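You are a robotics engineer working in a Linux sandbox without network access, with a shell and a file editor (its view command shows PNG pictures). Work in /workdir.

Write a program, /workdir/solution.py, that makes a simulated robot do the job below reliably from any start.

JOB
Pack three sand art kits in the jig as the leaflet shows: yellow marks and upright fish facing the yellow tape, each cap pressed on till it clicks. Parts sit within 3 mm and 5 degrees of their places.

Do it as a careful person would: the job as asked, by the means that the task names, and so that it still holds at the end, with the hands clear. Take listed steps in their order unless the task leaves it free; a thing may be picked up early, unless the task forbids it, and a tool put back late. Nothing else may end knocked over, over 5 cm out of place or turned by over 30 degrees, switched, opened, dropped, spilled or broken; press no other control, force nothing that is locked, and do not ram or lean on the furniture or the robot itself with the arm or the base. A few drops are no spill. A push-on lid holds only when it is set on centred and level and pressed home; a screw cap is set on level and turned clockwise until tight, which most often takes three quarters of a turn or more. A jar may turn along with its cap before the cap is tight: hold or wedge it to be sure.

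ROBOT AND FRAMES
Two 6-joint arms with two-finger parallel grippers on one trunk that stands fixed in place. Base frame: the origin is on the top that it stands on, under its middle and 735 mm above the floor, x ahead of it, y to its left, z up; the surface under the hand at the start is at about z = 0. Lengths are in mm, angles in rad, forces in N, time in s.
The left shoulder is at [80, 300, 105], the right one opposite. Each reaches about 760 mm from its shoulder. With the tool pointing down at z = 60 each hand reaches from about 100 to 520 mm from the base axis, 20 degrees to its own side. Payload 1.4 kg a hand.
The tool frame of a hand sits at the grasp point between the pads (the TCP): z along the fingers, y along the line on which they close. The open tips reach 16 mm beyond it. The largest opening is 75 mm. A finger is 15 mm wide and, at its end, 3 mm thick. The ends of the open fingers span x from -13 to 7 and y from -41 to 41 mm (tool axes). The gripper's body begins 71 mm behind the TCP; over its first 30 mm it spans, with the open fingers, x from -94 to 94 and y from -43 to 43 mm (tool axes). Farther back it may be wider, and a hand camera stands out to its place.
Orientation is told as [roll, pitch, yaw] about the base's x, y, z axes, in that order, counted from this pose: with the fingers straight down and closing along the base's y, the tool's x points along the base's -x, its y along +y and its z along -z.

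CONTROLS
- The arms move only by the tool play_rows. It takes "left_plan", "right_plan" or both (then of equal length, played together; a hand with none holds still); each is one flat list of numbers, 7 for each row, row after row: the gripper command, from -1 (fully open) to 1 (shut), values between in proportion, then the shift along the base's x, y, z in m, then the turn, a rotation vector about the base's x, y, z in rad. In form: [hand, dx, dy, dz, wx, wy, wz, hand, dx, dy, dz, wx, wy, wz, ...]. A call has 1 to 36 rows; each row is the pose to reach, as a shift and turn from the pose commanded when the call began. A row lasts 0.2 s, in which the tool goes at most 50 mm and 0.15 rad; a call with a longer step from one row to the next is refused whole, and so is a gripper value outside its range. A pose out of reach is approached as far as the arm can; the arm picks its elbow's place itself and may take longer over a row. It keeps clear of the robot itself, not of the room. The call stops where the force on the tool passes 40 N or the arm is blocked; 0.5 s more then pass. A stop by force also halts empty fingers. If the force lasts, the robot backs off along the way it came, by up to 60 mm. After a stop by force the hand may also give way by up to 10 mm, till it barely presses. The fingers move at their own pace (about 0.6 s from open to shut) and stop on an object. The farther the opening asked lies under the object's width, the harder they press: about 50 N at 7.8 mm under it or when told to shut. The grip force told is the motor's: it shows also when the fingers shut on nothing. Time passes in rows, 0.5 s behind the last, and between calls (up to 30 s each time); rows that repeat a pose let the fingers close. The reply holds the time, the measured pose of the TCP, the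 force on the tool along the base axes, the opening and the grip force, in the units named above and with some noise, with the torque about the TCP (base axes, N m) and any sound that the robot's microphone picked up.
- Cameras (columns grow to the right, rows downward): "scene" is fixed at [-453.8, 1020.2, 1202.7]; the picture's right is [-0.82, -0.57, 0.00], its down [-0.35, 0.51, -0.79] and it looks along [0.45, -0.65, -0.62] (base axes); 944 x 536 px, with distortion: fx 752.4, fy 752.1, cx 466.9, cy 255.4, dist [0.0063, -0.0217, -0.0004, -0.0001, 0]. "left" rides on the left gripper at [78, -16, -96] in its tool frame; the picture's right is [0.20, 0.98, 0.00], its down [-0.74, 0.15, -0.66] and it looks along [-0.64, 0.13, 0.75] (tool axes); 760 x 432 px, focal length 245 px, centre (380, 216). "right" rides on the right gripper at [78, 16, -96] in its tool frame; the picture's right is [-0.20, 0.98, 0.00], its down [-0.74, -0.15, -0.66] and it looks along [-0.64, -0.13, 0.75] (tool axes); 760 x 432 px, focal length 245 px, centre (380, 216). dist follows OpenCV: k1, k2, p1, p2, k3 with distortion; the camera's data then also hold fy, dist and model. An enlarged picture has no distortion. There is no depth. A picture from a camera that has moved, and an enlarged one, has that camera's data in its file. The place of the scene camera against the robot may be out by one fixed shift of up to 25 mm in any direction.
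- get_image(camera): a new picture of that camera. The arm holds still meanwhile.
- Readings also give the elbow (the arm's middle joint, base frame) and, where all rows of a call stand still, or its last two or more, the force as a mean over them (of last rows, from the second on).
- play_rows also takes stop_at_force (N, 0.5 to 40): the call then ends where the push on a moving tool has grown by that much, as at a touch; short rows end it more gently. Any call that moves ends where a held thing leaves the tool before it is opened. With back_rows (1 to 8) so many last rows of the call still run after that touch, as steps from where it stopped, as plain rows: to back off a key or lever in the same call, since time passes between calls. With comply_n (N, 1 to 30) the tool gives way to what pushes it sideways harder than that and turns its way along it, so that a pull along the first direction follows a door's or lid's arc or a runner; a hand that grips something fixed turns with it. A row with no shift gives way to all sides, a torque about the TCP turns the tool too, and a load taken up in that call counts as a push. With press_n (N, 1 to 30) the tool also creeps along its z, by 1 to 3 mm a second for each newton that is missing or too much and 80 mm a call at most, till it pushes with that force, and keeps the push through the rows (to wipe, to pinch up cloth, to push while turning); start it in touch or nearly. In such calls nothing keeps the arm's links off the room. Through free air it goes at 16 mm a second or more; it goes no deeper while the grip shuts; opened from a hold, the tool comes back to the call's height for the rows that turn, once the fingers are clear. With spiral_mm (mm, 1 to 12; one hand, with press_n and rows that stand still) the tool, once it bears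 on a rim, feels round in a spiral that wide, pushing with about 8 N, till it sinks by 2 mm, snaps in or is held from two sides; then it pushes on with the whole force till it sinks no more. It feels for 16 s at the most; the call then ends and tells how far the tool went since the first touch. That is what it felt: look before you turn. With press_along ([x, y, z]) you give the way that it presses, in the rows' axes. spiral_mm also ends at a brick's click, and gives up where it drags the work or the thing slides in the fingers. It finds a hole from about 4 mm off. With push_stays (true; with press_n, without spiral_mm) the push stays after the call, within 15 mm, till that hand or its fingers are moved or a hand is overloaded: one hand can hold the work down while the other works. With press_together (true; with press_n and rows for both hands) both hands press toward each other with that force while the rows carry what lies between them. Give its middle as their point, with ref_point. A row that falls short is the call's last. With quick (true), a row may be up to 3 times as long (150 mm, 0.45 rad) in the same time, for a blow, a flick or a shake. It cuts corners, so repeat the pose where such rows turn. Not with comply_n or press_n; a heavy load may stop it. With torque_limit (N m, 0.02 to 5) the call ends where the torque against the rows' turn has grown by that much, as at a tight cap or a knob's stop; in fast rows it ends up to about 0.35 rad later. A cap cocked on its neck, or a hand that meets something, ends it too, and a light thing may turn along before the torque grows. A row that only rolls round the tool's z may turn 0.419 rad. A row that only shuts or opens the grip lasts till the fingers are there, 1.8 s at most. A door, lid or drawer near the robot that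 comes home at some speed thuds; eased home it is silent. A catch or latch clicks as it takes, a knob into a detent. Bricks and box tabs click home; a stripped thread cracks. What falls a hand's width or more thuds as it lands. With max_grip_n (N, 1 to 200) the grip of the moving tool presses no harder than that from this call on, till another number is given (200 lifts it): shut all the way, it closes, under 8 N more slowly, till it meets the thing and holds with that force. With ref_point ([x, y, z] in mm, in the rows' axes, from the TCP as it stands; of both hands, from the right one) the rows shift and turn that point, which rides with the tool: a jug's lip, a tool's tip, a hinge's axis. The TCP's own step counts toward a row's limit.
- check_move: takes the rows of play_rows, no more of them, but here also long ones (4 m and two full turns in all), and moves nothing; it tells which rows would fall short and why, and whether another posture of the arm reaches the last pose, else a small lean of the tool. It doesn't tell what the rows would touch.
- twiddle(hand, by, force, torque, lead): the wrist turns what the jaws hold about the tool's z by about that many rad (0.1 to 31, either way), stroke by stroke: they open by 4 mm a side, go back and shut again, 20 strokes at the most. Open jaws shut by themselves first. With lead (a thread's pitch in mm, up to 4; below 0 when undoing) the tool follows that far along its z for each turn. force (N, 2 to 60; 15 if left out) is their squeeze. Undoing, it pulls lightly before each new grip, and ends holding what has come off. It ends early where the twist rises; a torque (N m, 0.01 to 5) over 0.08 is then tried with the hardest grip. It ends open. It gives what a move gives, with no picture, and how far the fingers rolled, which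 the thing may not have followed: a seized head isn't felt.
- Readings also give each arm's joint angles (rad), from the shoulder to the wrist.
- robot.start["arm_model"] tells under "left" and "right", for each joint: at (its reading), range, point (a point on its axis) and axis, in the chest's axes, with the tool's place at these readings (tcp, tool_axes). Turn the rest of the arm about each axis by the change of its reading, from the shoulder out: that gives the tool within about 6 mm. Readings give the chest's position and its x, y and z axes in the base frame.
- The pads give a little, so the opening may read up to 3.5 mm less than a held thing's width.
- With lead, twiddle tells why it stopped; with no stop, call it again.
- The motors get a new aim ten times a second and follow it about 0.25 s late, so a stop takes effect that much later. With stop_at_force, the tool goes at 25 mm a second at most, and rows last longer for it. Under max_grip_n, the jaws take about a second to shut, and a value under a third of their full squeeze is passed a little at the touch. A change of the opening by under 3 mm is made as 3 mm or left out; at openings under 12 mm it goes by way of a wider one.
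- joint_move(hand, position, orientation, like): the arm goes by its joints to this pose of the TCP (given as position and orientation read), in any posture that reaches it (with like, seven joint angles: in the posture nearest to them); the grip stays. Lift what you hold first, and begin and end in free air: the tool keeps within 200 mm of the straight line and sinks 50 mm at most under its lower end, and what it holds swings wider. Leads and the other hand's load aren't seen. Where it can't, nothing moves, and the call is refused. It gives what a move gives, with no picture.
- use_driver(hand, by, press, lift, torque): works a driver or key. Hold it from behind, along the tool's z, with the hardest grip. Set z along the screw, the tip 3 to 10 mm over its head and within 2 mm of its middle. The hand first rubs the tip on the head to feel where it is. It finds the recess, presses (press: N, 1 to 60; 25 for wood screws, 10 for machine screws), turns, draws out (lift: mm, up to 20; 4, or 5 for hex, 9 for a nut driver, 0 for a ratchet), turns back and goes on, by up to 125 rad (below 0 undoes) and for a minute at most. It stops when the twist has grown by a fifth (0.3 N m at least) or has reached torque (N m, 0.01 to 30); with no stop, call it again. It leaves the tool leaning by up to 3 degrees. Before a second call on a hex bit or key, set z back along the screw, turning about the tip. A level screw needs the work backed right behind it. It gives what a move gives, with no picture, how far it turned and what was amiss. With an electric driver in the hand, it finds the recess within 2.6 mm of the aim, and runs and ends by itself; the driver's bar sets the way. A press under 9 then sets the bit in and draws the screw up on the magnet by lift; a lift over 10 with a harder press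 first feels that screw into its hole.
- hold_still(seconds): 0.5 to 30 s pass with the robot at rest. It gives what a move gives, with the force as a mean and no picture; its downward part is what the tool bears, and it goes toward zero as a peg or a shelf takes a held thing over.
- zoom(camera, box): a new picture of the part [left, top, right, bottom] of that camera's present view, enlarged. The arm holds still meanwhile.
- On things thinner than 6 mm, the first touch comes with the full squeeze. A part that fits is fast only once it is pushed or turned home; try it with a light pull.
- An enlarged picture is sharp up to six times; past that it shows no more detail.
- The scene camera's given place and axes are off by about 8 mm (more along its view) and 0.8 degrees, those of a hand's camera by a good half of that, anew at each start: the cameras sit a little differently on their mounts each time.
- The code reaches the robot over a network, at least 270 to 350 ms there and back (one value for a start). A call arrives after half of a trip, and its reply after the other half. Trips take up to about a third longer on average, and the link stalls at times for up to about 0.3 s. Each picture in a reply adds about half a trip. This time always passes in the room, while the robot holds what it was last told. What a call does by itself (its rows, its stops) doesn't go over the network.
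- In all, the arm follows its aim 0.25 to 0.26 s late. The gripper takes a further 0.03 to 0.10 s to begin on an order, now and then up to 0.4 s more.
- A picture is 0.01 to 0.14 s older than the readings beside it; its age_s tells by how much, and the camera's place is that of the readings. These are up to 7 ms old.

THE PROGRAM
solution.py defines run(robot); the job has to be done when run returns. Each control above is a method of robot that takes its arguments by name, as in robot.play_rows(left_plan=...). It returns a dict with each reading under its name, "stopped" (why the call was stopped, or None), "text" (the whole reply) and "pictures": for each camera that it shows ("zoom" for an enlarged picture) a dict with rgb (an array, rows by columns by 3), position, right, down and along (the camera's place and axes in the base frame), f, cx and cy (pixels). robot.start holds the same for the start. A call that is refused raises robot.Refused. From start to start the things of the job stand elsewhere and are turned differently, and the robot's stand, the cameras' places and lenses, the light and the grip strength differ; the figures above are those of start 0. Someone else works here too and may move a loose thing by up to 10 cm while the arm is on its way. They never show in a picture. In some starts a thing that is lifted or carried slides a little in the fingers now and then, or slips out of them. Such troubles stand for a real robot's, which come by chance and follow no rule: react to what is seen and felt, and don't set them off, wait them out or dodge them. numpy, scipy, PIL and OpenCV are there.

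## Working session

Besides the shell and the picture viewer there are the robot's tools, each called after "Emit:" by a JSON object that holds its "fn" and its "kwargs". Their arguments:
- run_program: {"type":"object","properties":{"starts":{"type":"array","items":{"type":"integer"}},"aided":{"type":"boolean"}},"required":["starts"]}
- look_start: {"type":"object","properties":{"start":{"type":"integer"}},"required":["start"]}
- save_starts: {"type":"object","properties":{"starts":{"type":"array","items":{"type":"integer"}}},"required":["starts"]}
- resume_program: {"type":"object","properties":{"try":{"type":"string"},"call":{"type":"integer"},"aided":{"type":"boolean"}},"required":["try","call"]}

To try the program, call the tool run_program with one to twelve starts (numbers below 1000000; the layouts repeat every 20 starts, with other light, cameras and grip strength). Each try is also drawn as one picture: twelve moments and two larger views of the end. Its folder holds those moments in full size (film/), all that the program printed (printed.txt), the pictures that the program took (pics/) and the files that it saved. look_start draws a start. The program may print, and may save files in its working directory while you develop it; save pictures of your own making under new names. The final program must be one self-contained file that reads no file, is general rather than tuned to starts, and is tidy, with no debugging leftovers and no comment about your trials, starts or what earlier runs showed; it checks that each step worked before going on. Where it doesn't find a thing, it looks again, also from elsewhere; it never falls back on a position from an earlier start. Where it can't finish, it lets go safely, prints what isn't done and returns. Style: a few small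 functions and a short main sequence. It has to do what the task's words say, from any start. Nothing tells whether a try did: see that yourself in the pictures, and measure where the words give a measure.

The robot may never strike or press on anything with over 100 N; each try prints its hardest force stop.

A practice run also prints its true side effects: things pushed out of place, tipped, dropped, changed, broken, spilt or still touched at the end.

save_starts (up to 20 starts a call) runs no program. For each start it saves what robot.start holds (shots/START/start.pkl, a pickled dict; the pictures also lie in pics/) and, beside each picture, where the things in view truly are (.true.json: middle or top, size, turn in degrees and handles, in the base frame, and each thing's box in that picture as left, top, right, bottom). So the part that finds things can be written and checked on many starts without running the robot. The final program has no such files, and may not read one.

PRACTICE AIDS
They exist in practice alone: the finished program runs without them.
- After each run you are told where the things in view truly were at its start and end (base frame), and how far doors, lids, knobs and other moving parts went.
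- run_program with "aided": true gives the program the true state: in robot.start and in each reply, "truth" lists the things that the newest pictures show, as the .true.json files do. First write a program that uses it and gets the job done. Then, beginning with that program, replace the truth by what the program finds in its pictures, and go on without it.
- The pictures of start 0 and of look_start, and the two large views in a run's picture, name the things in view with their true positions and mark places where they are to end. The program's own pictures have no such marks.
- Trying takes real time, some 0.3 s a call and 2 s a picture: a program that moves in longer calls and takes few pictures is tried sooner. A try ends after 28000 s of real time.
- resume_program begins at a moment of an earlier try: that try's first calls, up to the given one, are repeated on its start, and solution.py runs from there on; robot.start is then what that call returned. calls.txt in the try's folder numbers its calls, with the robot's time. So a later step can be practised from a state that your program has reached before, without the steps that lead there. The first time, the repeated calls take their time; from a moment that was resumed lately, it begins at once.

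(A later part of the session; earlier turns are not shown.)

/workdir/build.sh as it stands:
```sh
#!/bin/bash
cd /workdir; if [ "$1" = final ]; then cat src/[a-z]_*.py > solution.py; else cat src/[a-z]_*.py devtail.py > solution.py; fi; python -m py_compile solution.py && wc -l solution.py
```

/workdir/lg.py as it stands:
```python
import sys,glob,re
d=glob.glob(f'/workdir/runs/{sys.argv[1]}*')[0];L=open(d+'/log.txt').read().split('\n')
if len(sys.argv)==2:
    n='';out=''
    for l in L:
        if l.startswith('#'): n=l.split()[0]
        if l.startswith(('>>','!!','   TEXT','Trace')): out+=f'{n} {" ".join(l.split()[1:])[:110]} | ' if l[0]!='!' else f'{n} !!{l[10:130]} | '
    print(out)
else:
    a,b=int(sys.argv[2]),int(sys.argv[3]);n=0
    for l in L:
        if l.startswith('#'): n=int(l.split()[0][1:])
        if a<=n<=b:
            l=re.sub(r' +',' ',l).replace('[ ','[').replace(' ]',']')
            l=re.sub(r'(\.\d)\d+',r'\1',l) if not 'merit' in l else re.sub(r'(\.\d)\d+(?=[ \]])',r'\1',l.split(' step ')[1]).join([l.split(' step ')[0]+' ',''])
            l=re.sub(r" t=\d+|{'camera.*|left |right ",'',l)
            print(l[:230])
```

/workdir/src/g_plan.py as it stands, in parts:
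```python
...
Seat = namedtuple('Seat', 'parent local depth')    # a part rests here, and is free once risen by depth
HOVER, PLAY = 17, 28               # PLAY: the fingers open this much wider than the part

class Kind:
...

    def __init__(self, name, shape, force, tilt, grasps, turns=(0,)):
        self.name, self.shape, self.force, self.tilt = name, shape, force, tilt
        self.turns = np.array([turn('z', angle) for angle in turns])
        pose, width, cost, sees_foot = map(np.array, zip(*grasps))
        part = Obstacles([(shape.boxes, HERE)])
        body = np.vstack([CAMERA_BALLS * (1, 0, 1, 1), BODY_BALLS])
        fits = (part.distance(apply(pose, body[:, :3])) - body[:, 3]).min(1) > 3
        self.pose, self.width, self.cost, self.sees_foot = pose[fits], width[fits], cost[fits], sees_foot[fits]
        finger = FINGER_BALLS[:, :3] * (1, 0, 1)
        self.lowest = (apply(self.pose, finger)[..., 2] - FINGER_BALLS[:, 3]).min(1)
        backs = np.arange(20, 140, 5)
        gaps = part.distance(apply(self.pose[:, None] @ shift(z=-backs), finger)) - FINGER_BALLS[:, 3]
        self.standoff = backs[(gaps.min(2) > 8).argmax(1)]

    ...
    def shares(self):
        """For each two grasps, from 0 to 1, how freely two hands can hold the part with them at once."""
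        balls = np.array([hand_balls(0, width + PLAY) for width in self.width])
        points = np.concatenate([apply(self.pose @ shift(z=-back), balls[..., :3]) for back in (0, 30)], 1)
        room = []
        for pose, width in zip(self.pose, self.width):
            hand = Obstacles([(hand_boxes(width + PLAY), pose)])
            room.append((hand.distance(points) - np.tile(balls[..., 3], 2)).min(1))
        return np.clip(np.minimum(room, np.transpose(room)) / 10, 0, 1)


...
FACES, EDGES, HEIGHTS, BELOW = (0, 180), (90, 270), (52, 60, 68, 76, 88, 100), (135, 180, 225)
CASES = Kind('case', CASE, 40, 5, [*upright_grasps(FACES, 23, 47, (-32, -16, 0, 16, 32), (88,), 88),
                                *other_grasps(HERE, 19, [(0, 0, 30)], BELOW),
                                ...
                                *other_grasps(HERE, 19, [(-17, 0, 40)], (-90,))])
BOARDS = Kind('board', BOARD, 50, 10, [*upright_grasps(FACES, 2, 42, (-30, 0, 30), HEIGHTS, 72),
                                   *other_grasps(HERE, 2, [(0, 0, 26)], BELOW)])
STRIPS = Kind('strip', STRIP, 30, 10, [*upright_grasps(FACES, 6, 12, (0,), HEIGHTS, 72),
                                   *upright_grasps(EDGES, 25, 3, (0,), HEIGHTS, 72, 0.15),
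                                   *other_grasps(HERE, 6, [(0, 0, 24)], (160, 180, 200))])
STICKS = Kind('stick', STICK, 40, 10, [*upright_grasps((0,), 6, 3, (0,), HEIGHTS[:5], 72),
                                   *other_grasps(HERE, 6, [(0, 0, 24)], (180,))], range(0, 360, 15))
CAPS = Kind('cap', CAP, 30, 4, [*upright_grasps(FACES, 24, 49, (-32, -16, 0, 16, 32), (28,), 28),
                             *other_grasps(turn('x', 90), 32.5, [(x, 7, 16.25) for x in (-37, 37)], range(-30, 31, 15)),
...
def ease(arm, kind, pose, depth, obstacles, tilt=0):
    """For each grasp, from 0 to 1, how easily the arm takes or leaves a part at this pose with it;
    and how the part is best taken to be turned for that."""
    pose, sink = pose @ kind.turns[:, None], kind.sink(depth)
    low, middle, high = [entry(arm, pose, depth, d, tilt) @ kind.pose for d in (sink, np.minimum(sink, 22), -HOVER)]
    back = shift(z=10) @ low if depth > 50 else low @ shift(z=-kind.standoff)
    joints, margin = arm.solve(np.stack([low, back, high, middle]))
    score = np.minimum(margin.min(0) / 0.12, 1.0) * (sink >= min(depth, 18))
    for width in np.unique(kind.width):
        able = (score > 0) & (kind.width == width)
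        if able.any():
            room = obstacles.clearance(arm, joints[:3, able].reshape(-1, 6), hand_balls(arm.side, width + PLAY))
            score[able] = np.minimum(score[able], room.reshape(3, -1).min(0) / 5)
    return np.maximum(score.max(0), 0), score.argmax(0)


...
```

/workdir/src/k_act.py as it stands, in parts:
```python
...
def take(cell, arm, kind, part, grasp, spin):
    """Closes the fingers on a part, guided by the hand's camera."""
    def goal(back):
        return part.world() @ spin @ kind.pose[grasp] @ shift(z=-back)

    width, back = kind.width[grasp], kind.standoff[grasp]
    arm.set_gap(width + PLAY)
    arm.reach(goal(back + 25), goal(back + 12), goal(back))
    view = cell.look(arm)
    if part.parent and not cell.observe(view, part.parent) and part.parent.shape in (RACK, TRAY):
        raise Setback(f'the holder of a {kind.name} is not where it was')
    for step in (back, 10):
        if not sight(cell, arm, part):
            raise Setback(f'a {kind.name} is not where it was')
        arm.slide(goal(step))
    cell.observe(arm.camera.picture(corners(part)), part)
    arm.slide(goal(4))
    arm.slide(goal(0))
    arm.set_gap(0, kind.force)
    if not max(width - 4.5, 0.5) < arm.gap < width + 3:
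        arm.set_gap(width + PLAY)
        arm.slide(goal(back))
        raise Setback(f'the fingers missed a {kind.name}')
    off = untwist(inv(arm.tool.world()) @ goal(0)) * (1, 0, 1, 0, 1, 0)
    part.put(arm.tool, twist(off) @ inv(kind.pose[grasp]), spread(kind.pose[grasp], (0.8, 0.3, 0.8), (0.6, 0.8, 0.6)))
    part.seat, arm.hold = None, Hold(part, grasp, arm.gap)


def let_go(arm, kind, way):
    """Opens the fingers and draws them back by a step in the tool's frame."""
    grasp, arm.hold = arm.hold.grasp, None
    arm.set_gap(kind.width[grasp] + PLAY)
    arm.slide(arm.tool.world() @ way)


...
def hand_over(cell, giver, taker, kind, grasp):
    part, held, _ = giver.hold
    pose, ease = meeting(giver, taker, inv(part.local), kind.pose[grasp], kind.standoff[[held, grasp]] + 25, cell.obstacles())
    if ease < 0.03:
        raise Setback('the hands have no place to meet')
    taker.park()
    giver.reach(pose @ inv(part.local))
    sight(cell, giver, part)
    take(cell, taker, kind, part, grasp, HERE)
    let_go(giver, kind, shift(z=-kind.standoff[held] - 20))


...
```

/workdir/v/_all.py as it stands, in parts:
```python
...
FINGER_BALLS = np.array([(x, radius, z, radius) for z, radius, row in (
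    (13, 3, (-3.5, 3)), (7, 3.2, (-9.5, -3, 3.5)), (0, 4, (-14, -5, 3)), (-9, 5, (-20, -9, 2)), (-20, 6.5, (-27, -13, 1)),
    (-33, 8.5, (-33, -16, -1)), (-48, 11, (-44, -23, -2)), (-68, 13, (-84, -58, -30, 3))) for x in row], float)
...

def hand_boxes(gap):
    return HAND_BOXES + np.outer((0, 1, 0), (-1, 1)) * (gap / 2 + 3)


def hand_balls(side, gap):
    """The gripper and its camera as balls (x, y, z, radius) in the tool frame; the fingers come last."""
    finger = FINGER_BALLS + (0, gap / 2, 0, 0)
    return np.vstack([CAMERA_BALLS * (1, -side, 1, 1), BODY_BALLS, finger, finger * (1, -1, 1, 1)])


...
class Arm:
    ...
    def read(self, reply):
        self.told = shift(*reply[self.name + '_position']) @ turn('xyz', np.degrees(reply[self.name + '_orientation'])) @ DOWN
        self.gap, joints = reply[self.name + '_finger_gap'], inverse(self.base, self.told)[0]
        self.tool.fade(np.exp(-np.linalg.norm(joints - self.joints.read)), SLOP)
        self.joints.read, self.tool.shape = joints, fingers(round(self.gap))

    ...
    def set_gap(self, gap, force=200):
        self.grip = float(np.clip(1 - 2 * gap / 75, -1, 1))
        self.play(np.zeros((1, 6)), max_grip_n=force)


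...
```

View /workdir/v/a.png

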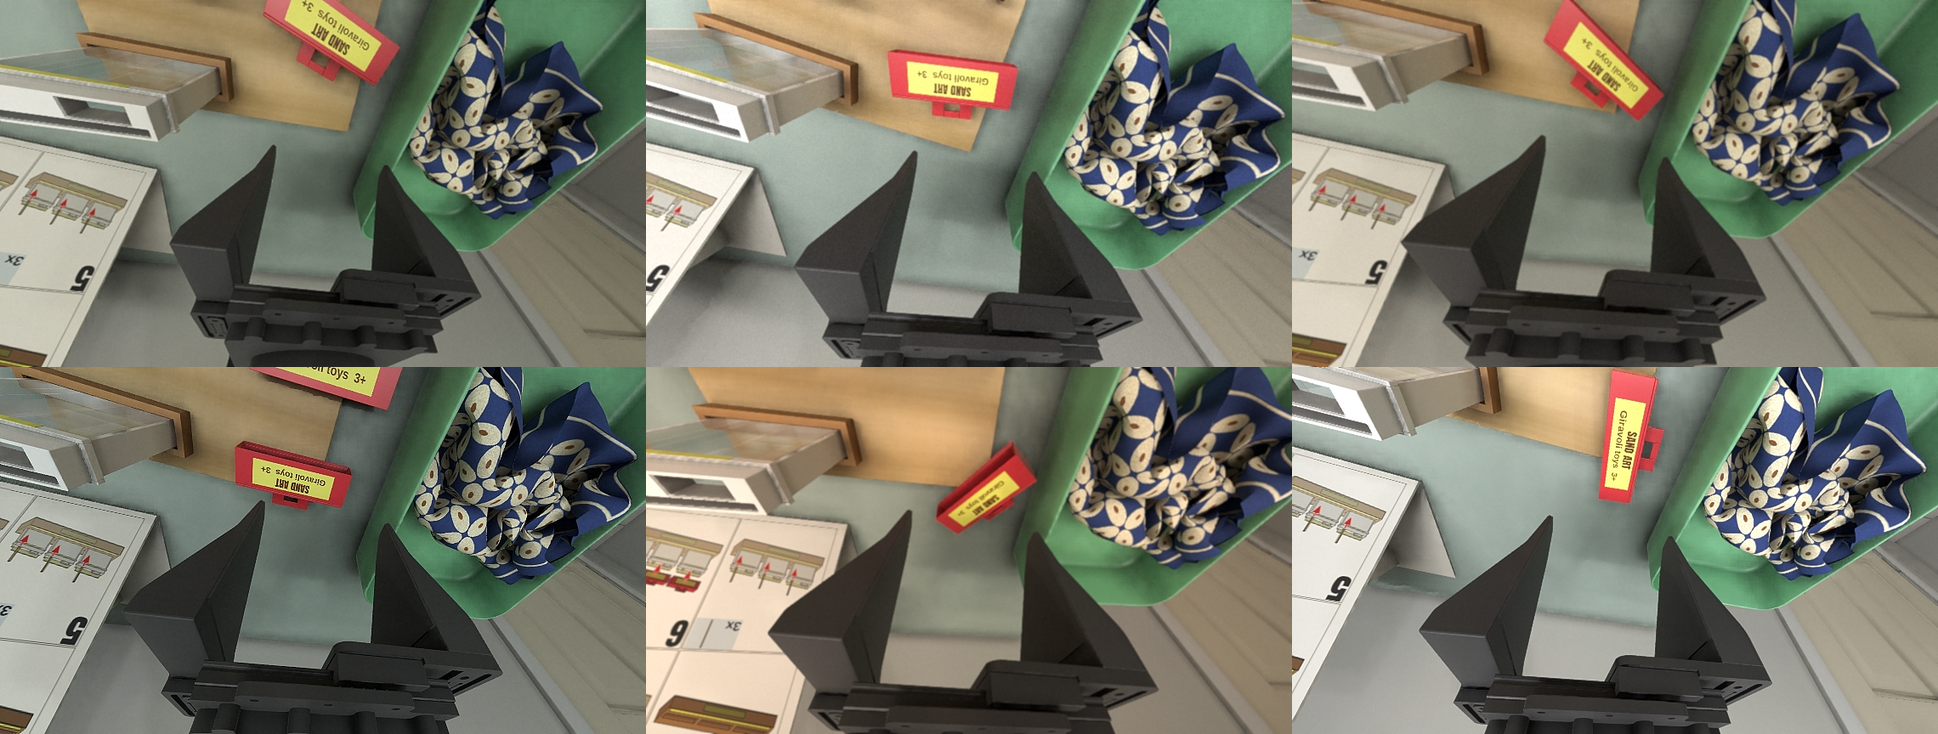

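```bash
cd /workdir && cat > ed.py <<'E'
def sub(f,a,b,n=1):
    s=open('/workdir/src/'+f).read();assert s.count(a)>=1,(f,a);open('/workdir/src/'+f,'w').write(s.replace(a,b) if n==0 else s.replace(a,b,n))
E
python - <<'E'
from ed import sub
sub('g_plan.py',"HOVER, PLAY = 17, 28               # PLAY: the fingers open this much wider than the part","HOVER = 17")
sub('g_plan.py',"def __init__(self, name, shape, force, tilt, grasps, turns=(0,)):","def __init__(self, name, shape, force, play, tilt, grasps, turns=(0,)):")
sub('g_plan.py',"""        finger = FINGER_BALLS[:, :3] * (1, 0, 1)
""","""        self.gap, finger = self.width + play, FINGER_BALLS[:, :3] * (1, 0, 1)
""")
sub('g_plan.py',"hand_balls(0, width + PLAY) for width in self.width","hand_balls(0, gap) for gap in self.gap")
sub('g_plan.py',"for pose, width in zip(self.pose, self.width):","for pose, gap in zip(self.pose, self.gap):")
sub('g_plan.py',"hand_boxes(width + PLAY)","hand_boxes(gap)")
sub('g_plan.py',"for width in np.unique(kind.width):","for gap in np.unique(kind.gap):")
sub('g_plan.py',"(kind.width == width)","(kind.gap == gap)")
sub('g_plan.py',"hand_balls(arm.side, width + PLAY)","hand_balls(arm.side, gap)")
sub('g_plan.py',"CASE, 40, 5,","CASE, 40, 24, 5,")
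sub('g_plan.py',"BOARD, 50, 10,","BOARD, 50, 28, 10,")
sub('g_plan.py',"STRIP, 30, 10,","STRIP, 30, 28, 10,")
sub('g_plan.py',"STICK, 40, 10,","STICK, 40, 28, 10,")
sub('g_plan.py',"CAP, 30, 4,","CAP, 30, 14, 4,")
sub('k_act.py',"arm.set_gap(width + PLAY)","arm.set_gap(kind.gap[grasp])",0)
sub('k_act.py',"kind.width[grasp] + PLAY","kind.gap[grasp]",0)
sub('k_act.py',"""    if ease < 0.03:
""","""    if ease < 0.03:
        kind.shares[held, grasp] /= 2
""")
E
./build.sh; export OMP_NUM_THREADS=1 OPENBLAS_NUM_THREADS=1; (python mock.py 8 13 6 > v/mock1.txt & python mock.py 9 16 4 >v/mock2.txt; wait); cat v/mock1.txt v/mock2.txt | cut -c1-200
```

```text
1407 solution.py
8: cpu 13 calls 570 
   t=648 pics 180 handovers 2 setbacks [] done 15
13: cpu 13 calls 622 
   t=749 pics 195 handovers 5 setbacks [] done 15
6: cpu 13 calls 653 
   t=768 pics 205 handovers 7 setbacks [] done 15
9: cpu 14 calls 652 ['#592 the hands have no place to meet']
   t=816 pics 203 handovers 7 setbacks ['the hands have no place to meet'] done 15
16: cpu 13 calls 594 
   t=717 pics 185 handovers 3 setbacks [] done 15
4: cpu 12 calls 568 
   t=630 pics 180 handovers 2 setbacks [] done 15
```

Emit:
{"fn": "run_program", "kwargs": {"starts": [0,1,2,3,4,5,6,8], "aided": true}}

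```text
start 0: the program ran to its end; ended at 50 s after 14 calls; force stops 0; side effects: none; picture: runs/013_start0/film.png
truly, at the start (base frame, mm): packing jig middle [253.0, -101.0, 20.0], turned 89.0 degrees; clear kit case middle [215.0, 137.0, 65.0], turned -90.0 degrees; fish picture board middle [214.0, -375.0, 71.0], turned -90.0 degrees; carded sand strip middle [215.0, -458.0, 67.0], turned -90.0 degrees; long peeling stick middle [213.0, -509.0, 68.0], turned -90.0 degrees; clear kit case middle [295.0, 137.0, 65.0], turned -90.0 degrees; fish picture board middle [294.0, -375.0, 71.0], turned -90.0 degrees; carded sand strip middle [295.0, -458.0, 67.0], turned -90.0 degrees; long peeling stick middle [294.0, -512.0, 68.0], turned -90.0 degrees; clear kit case middle [375.0, 137.0, 65.0], turned -90.0 degrees; fish picture board middle [377.0, -375.0, 71.0], turned -90.0 degrees; carded sand strip middle [375.0, -458.0, 67.0], turned -90.0 degrees; long peeling stick middle [376.0, -508.0, 68.0], turned -90.0 degrees; red header cap middle [215.0, 255.0, 33.0], turned -90.0 degrees; red header cap middle [302.0, 293.0, 21.0], turned 113.0 degrees; red header cap middle [360.0, 296.0, 21.0], turned -93.0 degrees
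truly, at the end (base frame, mm): packing jig middle [253.0, -101.0, 20.0], turned 89.0 degrees; clear kit case middle [215.0, 137.0, 65.0], turned -90.0 degrees; fish picture board middle [214.0, -375.0, 71.0], turned -90.0 degrees; carded sand strip middle [215.0, -458.0, 67.0], turned -90.0 degrees; long peeling stick middle [213.0, -509.0, 68.0], turned -90.0 degrees; clear kit case middle [295.0, 137.0, 65.0], turned -90.0 degrees; fish picture board middle [294.0, -375.0, 71.0], turned -90.0 degrees; carded sand strip middle [295.0, -458.0, 67.0], turned -90.0 degrees; long peeling stick middle [294.0, -512.0, 68.0], turned -90.0 degrees; clear kit case middle [375.0, 137.0, 65.0], turned -90.0 degrees; fish picture board middle [377.0, -375.0, 71.0], turned -90.0 degrees; carded sand strip middle [375.0, -458.0, 67.0], turned -90.0 degrees; red header cap middle [215.0, 255.0, 33.0], turned -90.0 degrees; red header cap middle [302.0, 293.0, 21.0], turned 113.0 degrees; red header cap middle [360.0, 296.0, 21.0], turned -93.0 degrees; card board middle [295.0, -425.0, 17.0], turned -90.0 degrees
<run_path>.Setback: no place to look from
cpu 13 calls 14 ['#14 no place to look from']

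start 1: the program ran to its end; ended at 1068 s after 580 calls; force stops 1, the hardest at 40 N; side effects: kit case0 is still touched; kit card2 is still touched; kit strip2 is still touched; picture: runs/013_start1/film.png
truly, at the start (base frame, mm): packing jig middle [263.0, 152.0, 20.0], turned 61.0 degrees; clear kit case middle [217.0, 395.0, 65.0], turned -91.0 degrees; fish picture board middle [214.0, -125.0, 71.0], turned -90.0 degrees; carded sand strip middle [215.0, -208.0, 67.0], turned -90.0 degrees; long peeling stick middle [213.0, -259.0, 68.0], turned -90.0 degrees; clear kit case middle [297.0, 394.0, 65.0], turned -91.0 degrees; fish picture board middle [294.0, -125.0, 71.0], turned -90.0 degrees; carded sand strip middle [295.0, -208.0, 67.0], turned -90.0 degrees; long peeling stick middle [294.0, -262.0, 68.0], turned -90.0 degrees; clear kit case middle [377.0, 393.0, 65.0], turned -91.0 degrees; fish picture board middle [377.0, -125.0, 71.0], turned -90.0 degrees; carded sand strip middle [375.0, -208.0, 67.0], turned -90.0 degrees; long peeling stick middle [373.0, -258.0, 68.0], turned -90.0 degrees; red header cap middle [218.0, 513.0, 33.0], turned -91.0 degrees; red header cap middle [325.0, 524.0, 21.0], turned 99.0 degrees; red header cap middle [402.0, 542.0, 21.0], turned -144.0 degrees
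truly, at the end (base frame, mm): packing jig middle [264.0, 151.0, 20.0], turned 61.0 degrees; clear kit case middle [210.0, 56.0, 64.0], turned 61.0 degrees; fish picture board middle [260.0, 155.0, 73.0], turned 61.0 degrees; carded sand strip middle [309.0, 229.0, 69.0], turned 61.0 degrees; long peeling stick middle [213.0, -259.0, 68.0], turned -90.0 degrees; clear kit case middle [265.0, 152.0, 64.0], turned 61.0 degrees; fish picture board middle [312.0, 251.0, 73.0], turned 61.0 degrees; carded sand strip middle [200.0, 37.0, 69.0], turned 62.0 degrees; long peeling stick middle [294.0, -262.0, 68.0], turned -90.0 degrees; clear kit case middle [317.0, 247.0, 64.0], turned 61.0 degrees; fish picture board middle [204.0, 61.0, 73.0], turned 61.0 degrees; carded sand strip middle [239.0, 104.0, 179.0], turned 66.0 degrees; long peeling stick middle [373.0, -258.0, 68.0], turned -90.0 degrees; red header cap middle [218.0, 513.0, 33.0], turned -91.0 degrees; red header cap middle [325.0, 524.0, 21.0], turned 99.0 degrees; red header cap middle [402.0, 542.0, 21.0], turned -144.0 degrees
<run_path>.Setback: stopped in row 3 (right hand): the force on the tool passed its limit at 40 N (the readings are from after the stop); the commande
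cpu 99 calls 580 ['#445 a strip would not go in', '#500 a strip would not go in', '#561 a strip would not go in', '#580 stopped in row 3 (right hand): the force on the tool passed its limit ']

start 2: the program ran to its end; ended at 595 s after 315 calls; force stops 1, the hardest at 40 N; side effects: kit card2 is still touched; picture: runs/013_start2/film.png
truly, at the start (base frame, mm): packing jig middle [288.0, 57.0, 20.0], turned -171.0 degrees; clear kit case middle [268.0, 395.0, 65.0], turned -94.0 degrees; fish picture board middle [264.0, -125.0, 71.0], turned -90.0 degrees; carded sand strip middle [265.0, -208.0, 67.0], turned -90.0 degrees; long peeling stick middle [263.0, -259.0, 68.0], turned -90.0 degrees; clear kit case middle [347.0, 390.0, 65.0], turned -94.0 degrees; fish picture board middle [344.0, -125.0, 71.0], turned -90.0 degrees; carded sand strip middle [345.0, -208.0, 67.0], turned -90.0 degrees; long peeling stick middle [344.0, -262.0, 68.0], turned -90.0 degrees; clear kit case middle [427.0, 385.0, 65.0], turned -94.0 degrees; fish picture board middle [427.0, -125.0, 71.0], turned -90.0 degrees; carded sand strip middle [425.0, -208.0, 67.0], turned -90.0 degrees; long peeling stick middle [426.0, -258.0, 68.0], turned -90.0 degrees; red header cap middle [275.0, 513.0, 33.0], turned -94.0 degrees; red header cap middle [354.0, 559.0, 21.0], turned -171.0 degrees; red header cap middle [435.0, 503.0, 33.0], turned -94.0 degrees
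truly, at the end (base frame, mm): packing jig middle [235.0, -95.0, 25.0], turned -167.0 degrees; clear kit case middle [234.0, -90.0, 68.0], turned -167.0 degrees; fish picture board middle [127.0, -118.0, 77.0], turned -167.0 degrees; carded sand strip middle [249.0, -271.0, 78.0], turned -82.0 degrees; long peeling stick middle [261.0, -328.0, 70.0], turned -71.0 degrees; clear kit case middle [127.0, -115.0, 68.0], turned -167.0 degrees; fish picture board middle [235.0, -93.0, 77.0], turned -167.0 degrees; carded sand strip middle [339.0, -261.0, 67.0], turned -82.0 degrees; long peeling stick middle [345.0, -315.0, 68.0], turned -93.0 degrees; clear kit case middle [261.0, -182.0, 61.0], turned -12.0 degrees; fish picture board middle [263.0, -283.0, 87.0], turned 65.0 degrees; carded sand strip middle [416.0, -250.0, 67.0], turned -82.0 degrees; long peeling stick middle [424.0, -303.0, 68.0], turned -83.0 degrees; red header cap middle [275.0, 513.0, 33.0], turned -94.0 degrees; red header cap middle [354.0, 559.0, 21.0], turned -171.0 degrees; red header cap middle [435.0, 503.0, 33.0], turned -94.0 degrees
<run_path>.Setback: the fingers missed a strip
cpu 80 calls 315 ['#251 the holder of a strip is not where it was', '#252 stopped in row 7 (right hand): the held thing left the tool; the comma', '#277 the fingers missed a strip', '#315 the fingers missed a strip']

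start 3: the program ran to its end; ended at 49 s after 14 calls; force stops 0; side effects: none; picture: runs/013_start3/film.png
truly, at the start (base frame, mm): packing jig middle [249.0, -85.0, 20.0], turned 144.0 degrees; clear kit case middle [197.0, 137.0, 65.0], turned -91.0 degrees; fish picture board middle [214.0, -375.0, 71.0], turned -90.0 degrees; carded sand strip middle [215.0, -458.0, 67.0], turned -90.0 degrees; long peeling stick middle [213.0, -509.0, 68.0], turned -90.0 degrees; clear kit case middle [277.0, 135.0, 65.0], turned -91.0 degrees; fish picture board middle [294.0, -375.0, 71.0], turned -90.0 degrees; carded sand strip middle [295.0, -458.0, 67.0], turned -90.0 degrees; long peeling stick middle [294.0, -512.0, 68.0], turned -90.0 degrees; clear kit case middle [357.0, 134.0, 65.0], turned -91.0 degrees; fish picture board middle [377.0, -375.0, 71.0], turned -90.0 degrees; carded sand strip middle [375.0, -458.0, 67.0], turned -90.0 degrees; long peeling stick middle [376.0, -508.0, 68.0], turned -90.0 degrees; red header cap middle [220.0, 289.0, 21.0], turned 55.0 degrees; red header cap middle [279.0, 253.0, 33.0], turned -91.0 degrees; red header cap middle [373.0, 303.0, 21.0], turned -176.0 degrees
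truly, at the end (base frame, mm): packing jig middle [249.0, -85.0, 20.0], turned 144.0 degrees; clear kit case middle [197.0, 137.0, 65.0], turned -91.0 degrees; fish picture board middle [214.0, -375.0, 71.0], turned -90.0 degrees; carded sand strip middle [215.0, -458.0, 67.0], turned -90.0 degrees; long peeling stick middle [213.0, -509.0, 68.0], turned -90.0 degrees; clear kit case middle [277.0, 135.0, 65.0], turned -91.0 degrees; fish picture board middle [294.0, -375.0, 71.0], turned -90.0 degrees; carded sand strip middle [295.0, -458.0, 67.0], turned -90.0 degrees; long peeling stick middle [294.0, -512.0, 68.0], turned -90.0 degrees; clear kit case middle [357.0, 134.0, 65.0], turned -91.0 degrees; fish picture board middle [377.0, -375.0, 71.0], turned -90.0 degrees; carded sand strip middle [375.0, -458.0, 67.0], turned -90.0 degrees; red header cap middle [220.0, 289.0, 21.0], turned 55.0 degrees; red header cap middle [279.0, 253.0, 33.0], turned -91.0 degrees; red header cap middle [373.0, 303.0, 21.0], turned -176.0 degrees; kit packing leaflet middle [547.0, -136.0, 133.0], turned -95.0 degrees
<run_path>.Setback: no place to look from
cpu 12 calls 14 ['#14 no place to look from']

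start 4: the program ran to its end; ended at 56 s after 16 calls; force stops 0; side effects: none; picture: runs/013_start4/film.png
truly, at the start (base frame, mm): packing jig middle [263.0, -84.0, 20.0], turned -32.0 degrees; clear kit case middle [215.0, 137.0, 65.0], turned -90.0 degrees; fish picture board middle [214.0, -375.0, 71.0], turned -90.0 degrees; carded sand strip middle [215.0, -458.0, 67.0], turned -90.0 degrees; long peeling stick middle [213.0, -509.0, 68.0], turned -90.0 degrees; clear kit case middle [295.0, 137.0, 65.0], turned -90.0 degrees; fish picture board middle [294.0, -375.0, 71.0], turned -90.0 degrees; carded sand strip middle [295.0, -458.0, 67.0], turned -90.0 degrees; long peeling stick middle [294.0, -512.0, 68.0], turned -90.0 degrees; clear kit case middle [375.0, 137.0, 65.0], turned -90.0 degrees; fish picture board middle [377.0, -375.0, 71.0], turned -90.0 degrees; carded sand strip middle [375.0, -458.0, 67.0], turned -90.0 degrees; long peeling stick middle [376.0, -508.0, 68.0], turned -90.0 degrees; red header cap middle [215.0, 255.0, 33.0], turned -90.0 degrees; red header cap middle [307.0, 295.0, 21.0], turned 118.0 degrees; red header cap middle [408.0, 254.0, 21.0], turned 38.0 degrees
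truly, at the end (base frame, mm): packing jig middle [263.0, -84.0, 20.0], turned -32.0 degrees; clear kit case middle [215.0, 137.0, 65.0], turned -90.0 degrees; fish picture board middle [214.0, -375.0, 71.0], turned -90.0 degrees; carded sand strip middle [215.0, -458.0, 67.0], turned -90.0 degrees; long peeling stick middle [213.0, -509.0, 68.0], turned -90.0 degrees; clear kit case middle [295.0, 137.0, 65.0], turned -90.0 degrees; fish picture board middle [294.0, -375.0, 71.0], turned -90.0 degrees; carded sand strip middle [295.0, -458.0, 67.0], turned -90.0 degrees; long peeling stick middle [294.0, -512.0, 68.0], turned -90.0 degrees; clear kit case middle [375.0, 137.0, 65.0], turned -90.0 degrees; fish picture board middle [377.0, -375.0, 71.0], turned -90.0 degrees; carded sand strip middle [375.0, -458.0, 67.0], turned -90.0 degrees; long peeling stick middle [376.0, -508.0, 68.0], turned -90.0 degrees; red header cap middle [215.0, 255.0, 33.0], turned -90.0 degrees; red header cap middle [307.0, 295.0, 21.0], turned 118.0 degrees; red header cap middle [408.0, 254.0, 21.0], turned 38.0 degrees
<run_path>.Setback: no place to look from
cpu 14 calls 16 ['#16 no place to look from']

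start 5: the program ran to its end; ended at 1172 s after 631 calls; force stops 0; side effects: none; picture: runs/013_start5/film.png
truly, at the start (base frame, mm): packing jig middle [275.0, 180.0, 20.0], turned -90.0 degrees; clear kit case middle [215.0, 437.0, 65.0], turned -90.0 degrees; fish picture board middle [214.0, -75.0, 71.0], turned -90.0 degrees; carded sand strip middle [215.0, -158.0, 67.0], turned -90.0 degrees; long peeling stick middle [213.0, -209.0, 68.0], turned -90.0 degrees; clear kit case middle [295.0, 437.0, 65.0], turned -90.0 degrees; fish picture board middle [294.0, -75.0, 71.0], turned -90.0 degrees; carded sand strip middle [295.0, -158.0, 67.0], turned -90.0 degrees; long peeling stick middle [294.0, -212.0, 68.0], turned -90.0 degrees; clear kit case middle [375.0, 437.0, 65.0], turned -90.0 degrees; fish picture board middle [377.0, -75.0, 71.0], turned -90.0 degrees; carded sand strip middle [375.0, -158.0, 67.0], turned -90.0 degrees; long peeling stick middle [376.0, -208.0, 68.0], turned -90.0 degrees; red header cap middle [215.0, 555.0, 33.0], turned -90.0 degrees; red header cap middle [312.0, 591.0, 21.0], turned -105.0 degrees; red header cap middle [390.0, 562.0, 21.0], turned -52.0 degrees
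truly, at the end (base frame, mm): packing jig middle [275.0, 180.0, 20.0], turned -90.0 degrees; clear kit case middle [275.0, 291.0, 64.0], turned -90.0 degrees; carded sand strip middle [274.0, 314.0, 69.0], turned -90.0 degrees; long peeling stick middle [272.0, 262.0, 70.0], turned -61.0 degrees; clear kit case middle [275.0, 181.0, 64.0], turned -90.0 degrees; fish picture board middle [281.0, 292.0, 73.0], turned -90.0 degrees; carded sand strip middle [273.0, 203.0, 69.0], turned -90.0 degrees; long peeling stick middle [274.0, 152.0, 70.0], turned 10.0 degrees; clear kit case middle [275.0, 70.0, 64.0], turned -91.0 degrees; fish picture board middle [281.0, 69.0, 73.0], turned -91.0 degrees; carded sand strip middle [273.0, 92.0, 69.0], turned -90.0 degrees; long peeling stick middle [272.0, 42.0, 70.0], turned -32.0 degrees; red header cap middle [275.0, 181.0, 128.0], turned 90.0 degrees; red header cap middle [312.0, 591.0, 21.0], turned -105.0 degrees; red header cap middle [337.0, -151.0, 21.0], turned -89.0 degrees; card board middle [295.0, -125.0, 17.0], turned -90.0 degrees
<run_path>.Setback: something of the job is not to be seen
cpu 138 calls 631 ['#544 a cap did not click', '#558 a part slipped out of the fingers', '#595 something of the job is not to be seen', '#631 something of the job is not to be seen']

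start 6: the program ran to its end; ended at 49 s after 14 calls; force stops 0; side effects: none; picture: runs/013_start6/film.png
truly, at the start (base frame, mm): packing jig middle [263.0, -85.0, 20.0], turned 168.0 degrees; clear kit case middle [215.0, 137.0, 65.0], turned -90.0 degrees; fish picture board middle [214.0, -375.0, 71.0], turned -90.0 degrees; carded sand strip middle [215.0, -458.0, 67.0], turned -90.0 degrees; long peeling stick middle [213.0, -509.0, 68.0], turned -90.0 degrees; clear kit case middle [295.0, 137.0, 65.0], turned -90.0 degrees; fish picture board middle [294.0, -375.0, 71.0], turned -90.0 degrees; carded sand strip middle [295.0, -458.0, 67.0], turned -90.0 degrees; long peeling stick middle [294.0, -512.0, 68.0], turned -90.0 degrees; clear kit case middle [375.0, 137.0, 65.0], turned -90.0 degrees; fish picture board middle [377.0, -375.0, 71.0], turned -90.0 degrees; carded sand strip middle [375.0, -458.0, 67.0], turned -90.0 degrees; long peeling stick middle [376.0, -508.0, 68.0], turned -90.0 degrees; red header cap middle [219.0, 241.0, 21.0], turned 8.0 degrees; red header cap middle [249.0, 300.0, 21.0], turned 6.0 degrees; red header cap middle [372.0, 290.0, 21.0], turned 61.0 degrees
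truly, at the end (base frame, mm): packing jig middle [263.0, -85.0, 20.0], turned 168.0 degrees; clear kit case middle [215.0, 137.0, 65.0], turned -90.0 degrees; fish picture board middle [214.0, -375.0, 71.0], turned -90.0 degrees; carded sand strip middle [215.0, -458.0, 67.0], turned -90.0 degrees; long peeling stick middle [213.0, -509.0, 68.0], turned -90.0 degrees; clear kit case middle [295.0, 137.0, 65.0], turned -90.0 degrees; fish picture board middle [294.0, -375.0, 71.0], turned -90.0 degrees; carded sand strip middle [295.0, -458.0, 67.0], turned -90.0 degrees; long peeling stick middle [294.0, -512.0, 68.0], turned -90.0 degrees; clear kit case middle [375.0, 137.0, 65.0], turned -90.0 degrees; fish picture board middle [377.0, -375.0, 71.0], turned -90.0 degrees; carded sand strip middle [375.0, -458.0, 67.0], turned -90.0 degrees; long peeling stick middle [376.0, -508.0, 68.0], turned -90.0 degrees; red header cap middle [219.0, 241.0, 21.0], turned 8.0 degrees; red header cap middle [249.0, 300.0, 21.0], turned 6.0 degrees; red header cap middle [372.0, 290.0, 21.0], turned 61.0 degrees
<run_path>.Setback: no place to look from
cpu 13 calls 14 ['#14 no place to look from']

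start 8: the program ran to its end; ended at 69 s after 20 calls; force stops 0; side effects: none; picture: runs/013_start8/film.png
truly, at the start (base frame, mm): packing jig middle [250.0, -106.0, 20.0], turned -59.0 degrees; clear kit case middle [226.0, 143.0, 65.0], turned -87.0 degrees; fish picture board middle [214.0, -375.0, 71.0], turned -90.0 degrees; carded sand strip middle [215.0, -458.0, 67.0], turned -90.0 degrees; long peeling stick middle [213.0, -509.0, 68.0], turned -90.0 degrees; clear kit case middle [306.0, 147.0, 65.0], turned -87.0 degrees; fish picture board middle [294.0, -375.0, 71.0], turned -90.0 degrees; carded sand strip middle [295.0, -458.0, 67.0], turned -90.0 degrees; long peeling stick middle [294.0, -512.0, 68.0], turned -90.0 degrees; clear kit case middle [385.0, 152.0, 65.0], turned -87.0 degrees; fish picture board middle [377.0, -375.0, 71.0], turned -90.0 degrees; carded sand strip middle [375.0, -458.0, 67.0], turned -90.0 degrees; long peeling stick middle [376.0, -508.0, 68.0], turned -90.0 degrees; red header cap middle [219.0, 261.0, 33.0], turned -87.0 degrees; red header cap middle [261.0, 249.0, 21.0], turned -85.0 degrees; red header cap middle [334.0, 285.0, 21.0], turned 74.0 degrees
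truly, at the end (base frame, mm): packing jig middle [250.0, -106.0, 20.0], turned -59.0 degrees; clear kit case middle [226.0, 143.0, 65.0], turned -87.0 degrees; fish picture board middle [214.0, -375.0, 71.0], turned -90.0 degrees; carded sand strip middle [215.0, -458.0, 67.0], turned -90.0 degrees; long peeling stick middle [213.0, -509.0, 68.0], turned -90.0 degrees; clear kit case middle [306.0, 147.0, 65.0], turned -87.0 degrees; carded sand strip middle [295.0, -458.0, 67.0], turned -90.0 degrees; long peeling stick middle [294.0, -512.0, 68.0], turned -90.0 degrees; clear kit case middle [385.0, 152.0, 65.0], turned -87.0 degrees; red header cap middle [219.0, 261.0, 33.0], turned -87.0 degrees; red header cap middle [261.0, 249.0, 21.0], turned -85.0 degrees; red header cap middle [334.0, 285.0, 21.0], turned 74.0 degrees; kit packing leaflet middle [587.0, -107.0, 133.0], turned -95.0 degrees; card board middle [295.0, -425.0, 17.0], turned -90.0 degrees; case board middle [302.0, 205.0, 13.0], turned -87.0 degrees
<run_path>.Setback: no place to look from
cpu 15 calls 20 ['#20 no place to look from']
```

```bash
cd /workdir && python lg.py 013_start2 | cut -c1-1500; python lg.py 013_start2 225 254
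```

```text
 survey | #2 locate JIG[ 0. 0. -9000.] | #5 locate RACK[ 0. 0. -9000.] | #10 locate TRAY[ 0. 0. -9000.] | #37 locate CAP[ 0. 0. -9000.] | #41 locate CAP[ 0. 0. -9000.] | #46 locate CAP[ 0. 0. -9000.] | #51 take left case CASE[267. 393. 11.] 95 | #65 lifted left TRAY[350. 447. 0.] | #67 put left case | #83 take left case CASE[347. 388. 11.] 95 | #97 lifted left TRAY[350. 446. 0.] | #99 put left case | #115 take left case CASE[426. 384. 11.] 96 | #129 lifted left TRAY[350. 447. 0.] | #131 put left case | #148 take right board BOARD[ 266. -128. 12.] 234 | #163 lifted right RACK[ 346. -178. 0.] | #165 put right board | #181 take right board BOARD[ 348. -127. 12.] 235 | #196 lifted right RACK[ 348. -178. 0.] | #198 put right board | #214 take right board BOARD[ 427. -128. 12.] 207 | #229 lifted right RACK[ 347. -178. 0.] | #231 put right board | #246 stops so far: 1, the hardest at 40 N | stopped in row 1 (right hand): the force on the tool passed its limit a | #248 take right strip STRIP[ 268. -211. 12.] 111 | #251 !! the holder of a strip is not where it was | #251 take_stock strip | #252 stops so far: 1, the hardest at 40 N | stopped in row 7 (right hand): the held thing left the tool; the comman | #252 !! stopped in row 7 (right hand): the held thing left the tool; the commanded pose is now the measured one | #252 take_stock strip | #264 take right strip STRIP[ 279. -275. 12.] 123 | #277 !! the fingers missed a strip | #277 take_stock strip | #283 locate RACK[ 347. -224. 0.] |
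#225 rows=1 d=[0. 0. 0.] p=[423.4 -157.3 98.3] f=[-1.4 -0.9 1.5] gap=1.1 {'max_grip_n': 50} 
#226 rows=1 d=[0.0 0. 4.] p=[423.5 -157.4 100.9] f=[-1.7 0.5 -0.9] gap=1.1 
#227 rows=3 d=[-0.0 0.1 8.4] p=[423.7 -156.3 109.7] f=[-1.3 -0.4 -1.5] gap=1.1 
#228 rows=2 d=[-0.2 -1. 6.6] p=[423.5 -157.2 116.2] f=[-1.2 0. -0.7] gap=1.1 
#229 rows=3 d=[0.1 -0.0 20.7] p=[422.2 -158.7 134.6] f=[-0.7 0.1 -0.9] gap=1.1 
>> lifted RACK[347. -178. 0.] 
#230 get_image 
 fit[645] RACK merit 0.72 n 300 sh 0.28 [0.2 0.6 -0.1 -0.1 -0.1 0.1] sd [2.2 1.9 1.1 0.4 0.4 0.8]
#231 rows=2 d=[1.5 1.4 17.4] p=[424.3 -156. 154.6] f=[-2.7 -0.1 -1.3] gap=1.1 
>> put board 
#232 rows=13 d=[-68.8 201.4 79.4] p=[356.4 41.8 232.8] f=[2.1 3.3 3.3] gap=1.1 
#233 get_image 
 fit[651] CASE merit 0.81 n 300 sh 0.87 [-2.9 -1.6 1.6 -0.5 0.3 -0.3] sd [2.7 2.9 1.6 0.7 0.6 0.6]
 fit[652] BOARD merit 0.84 n 152 sh 0.63 [-0.4 0.1 0.1 0.0 0.2 -0.1] sd [1.5 1.0 0.9 0.6 0.8 0.6]
#234 rows=3 d=[2.2 6.0 -16.7] p=[358.5 49.1 214.3] f=[0.8 1.5 1.2] gap=1.1 
#235 zoom 
 fit[656] CASE merit 0.77 n 300 sh 0.68 [0.4 -0.1 -1.2 -0.1 -0.1 -0.1] sd [1.6 1.4 1.0 0.6 0.4 0.3]
 fit[657] BOARD merit 0.89 n 300 sh 0.55 [1.2 -0.3 -0.7 -0.1 -0.6 -0.0] sd [1.3 0.3 0.8 0.2 0.7 0.3]
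#236 rows=1 d=[1.1 -0.4 -6.] p=[359.9 49.2 208.1] f=[1.1 0.9 1.] gap=1.1 
#237 zoom 
 fit[661] CASE merit 0.78 n 300 sh 0.66 [-0.4 -0.0 0.3 0.1 0.1 -0.2] sd [1.1 1.0 0.7 0.4 0.3 0.2]
 fit[662] BOARD merit 0.85 n 300 sh 0.54 [-0.0 -0.0 -0.0 0. -0.0 -0.] sd [0.8 0.2 0.7 0.1 0.5 0.1]
#238 rows=1 d=[0.0 0.1 -3.4] p=[360.9 48.4 205.2] f=[2.7 3.6 2.2] gap=1.1 
#239 zoom 
 fit[666] CASE merit 0.78 n 300 sh 0.65 [-0.7 0.6 0.3 0.1 -0. -0.1] sd [1.0 0.9 0.6 0.3 0.2 0.2]
 fit[667] BOARD merit 0.85 n 300 sh 0.54 [-0.0 -0.0 -0.0 0.0 -0.0 -0.] sd [0.7 0.1 0.6 0.1 0.5 0.1]
#240 rows=1 d=[-0.4 1.0 -2.2] p=[360.3 50.2 205.5] f=[2.6 2.6 1.7] gap=1.1 
#241 rows=2 d=[0.6 -0.2 -6.4] p=[360.5 49.8 199.6] f=[-1.5 -2.2 -2.7] gap=1.1 
#242 rows=3 d=[4. 3.9 -8.4] p=[363.4 55.3 194.6] f=[-3.3 -3.8 -2.1] gap=1.1 
 poke 0 0 lag in seat frame [-0.5 -2.4 4.2] lead [1.7 -2.1 -6.5]
#243 rows=3 d=[5.3 3.0 -12.5] p=[371.5 59.3 196.8] f=[-4.6 -5. -0.3] gap=1.1 
 lag 22 [5.8 3. 16.4] lead [-1. -3.1 -21.3]
#244 rows=7 d=[-1.2 0.8 -36.7] p=[372. 60.1 193.7] f=[-6. -5.6 10.6] gap=1.1 
 lag 45 [7.5 4.3 36.8] lead [-2.7 -3.0 -54.9]
#245 rows=8 d=[-1.6 0.0 -43.9] p=[370. 62.2 181.6] f=[-11. -5.3 20.5] gap=1.1 
 lag 55.2 [4.6 4.7 34.3] lead [-2.3 -5.0 -86.7]
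#246 rows=1 d=[0. 0. 0.] p=[369.8 63.7 135.7] f=[0.5 1.2 2.5] gap=30.2 {'max_grip_n': 200} {'stopped': 'stopped in row 1 (hand): the force on the tool passed its limit at 40 N (the readings are from after the stop); the commanded 
 TEXT stops so far: 1, the hardest at 40 N | stopped in row 1 (hand): the force on the tool passed its limit at 40 N (the readings are from after the stop); the commanded pose is now the measured one
#247 rows=1 d=[0.9 0.7 10.] p=[369.4 62.7 145.9] f=[-2.3 -3.8 -1.9] gap=30.2 {'stops so far': '1, the hardest at 40 N'}
#248 get_image 
 fit[685] BOARD merit -0.09 n 58 sh 0.34 [-0.2 0.1 0.3 -0.2 0.0 0.0] sd [1.8 1.8 1.3 1.1 0.6 0.7]
 fit[686] BOARD merit 0.17 n 90 sh 0.39 [0.1 2.7 32.8 -6.6 1.6 -0.9] sd [1.9 2.0 15.0 2.0 2.0 1.1]
>> take strip STRIP[268. -211. 12.] 111 
#249 rows=1 d=[0. 0. 0.] p=[369.4 62.7 147.] f=[-1.3 -1.6 -1.2] gap=34.3 {'max_grip_n': 200} {'stops so far': '1, the hardest at 40 N'}
#250 rows=13 d=[-105.7 -296.2 23.2] p=[314.7 -172.8 191.7] f=[10.1 17.5 3.9] gap=40.0 {'stops so far': '1, the hardest at 40 N'}
#251 get_image 
 fit[692] JIG merit 0.04 n 286 sh 0.96 [0.3 -2.3 2.5 -0.4 0.1 0.2] sd [3.1 2.4 2.5 0.5 0.5 0.5]
 fit[693] RACK merit 0.03 n 300 sh 0.40 [-2.9 0.0 0.1 -0.1 0.3 -0.4] sd [2.9 2.9 1.4 0.5 0.5 0.9]
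!! SETBACK the holder of a strip is not where it was
>> take_stock strip
#252 rows=15 d=[50.3 -126.4 425.4] p=[355.3 -277.9 337.8] f=[-1.2 0. 0.3] gap=33.2 {'stopped': 'stopped in row 7 (hand): the held thing the tool; the commanded pose is now the measured one', 'stops so far': '1, the hardest at 40 N
 TEXT stops so far: 1, the hardest at 40 N | stopped in row 7 (hand): the held thing the tool; the commanded pose is now the measured one
!! SETBACK stopped in row 7 (hand): the held thing the tool; the commanded pose is now the measured one
>> take_stock strip
#253 rows=13 d=[9.7 -21.3 279.3] p=[366.2 -299.6 614.1] f=[0.7 -0.1 1.7] gap=33.2 {'stops so far': '1, the hardest at 40 N'}
#254 rows=15 d=[-197.8 -203.0 -432.1] p=[168.5 101.4 200.5] f=[1.1 -0.9 -0.2] gap=47.0 {'stops so far': '1, the hardest at 40 N'}
```

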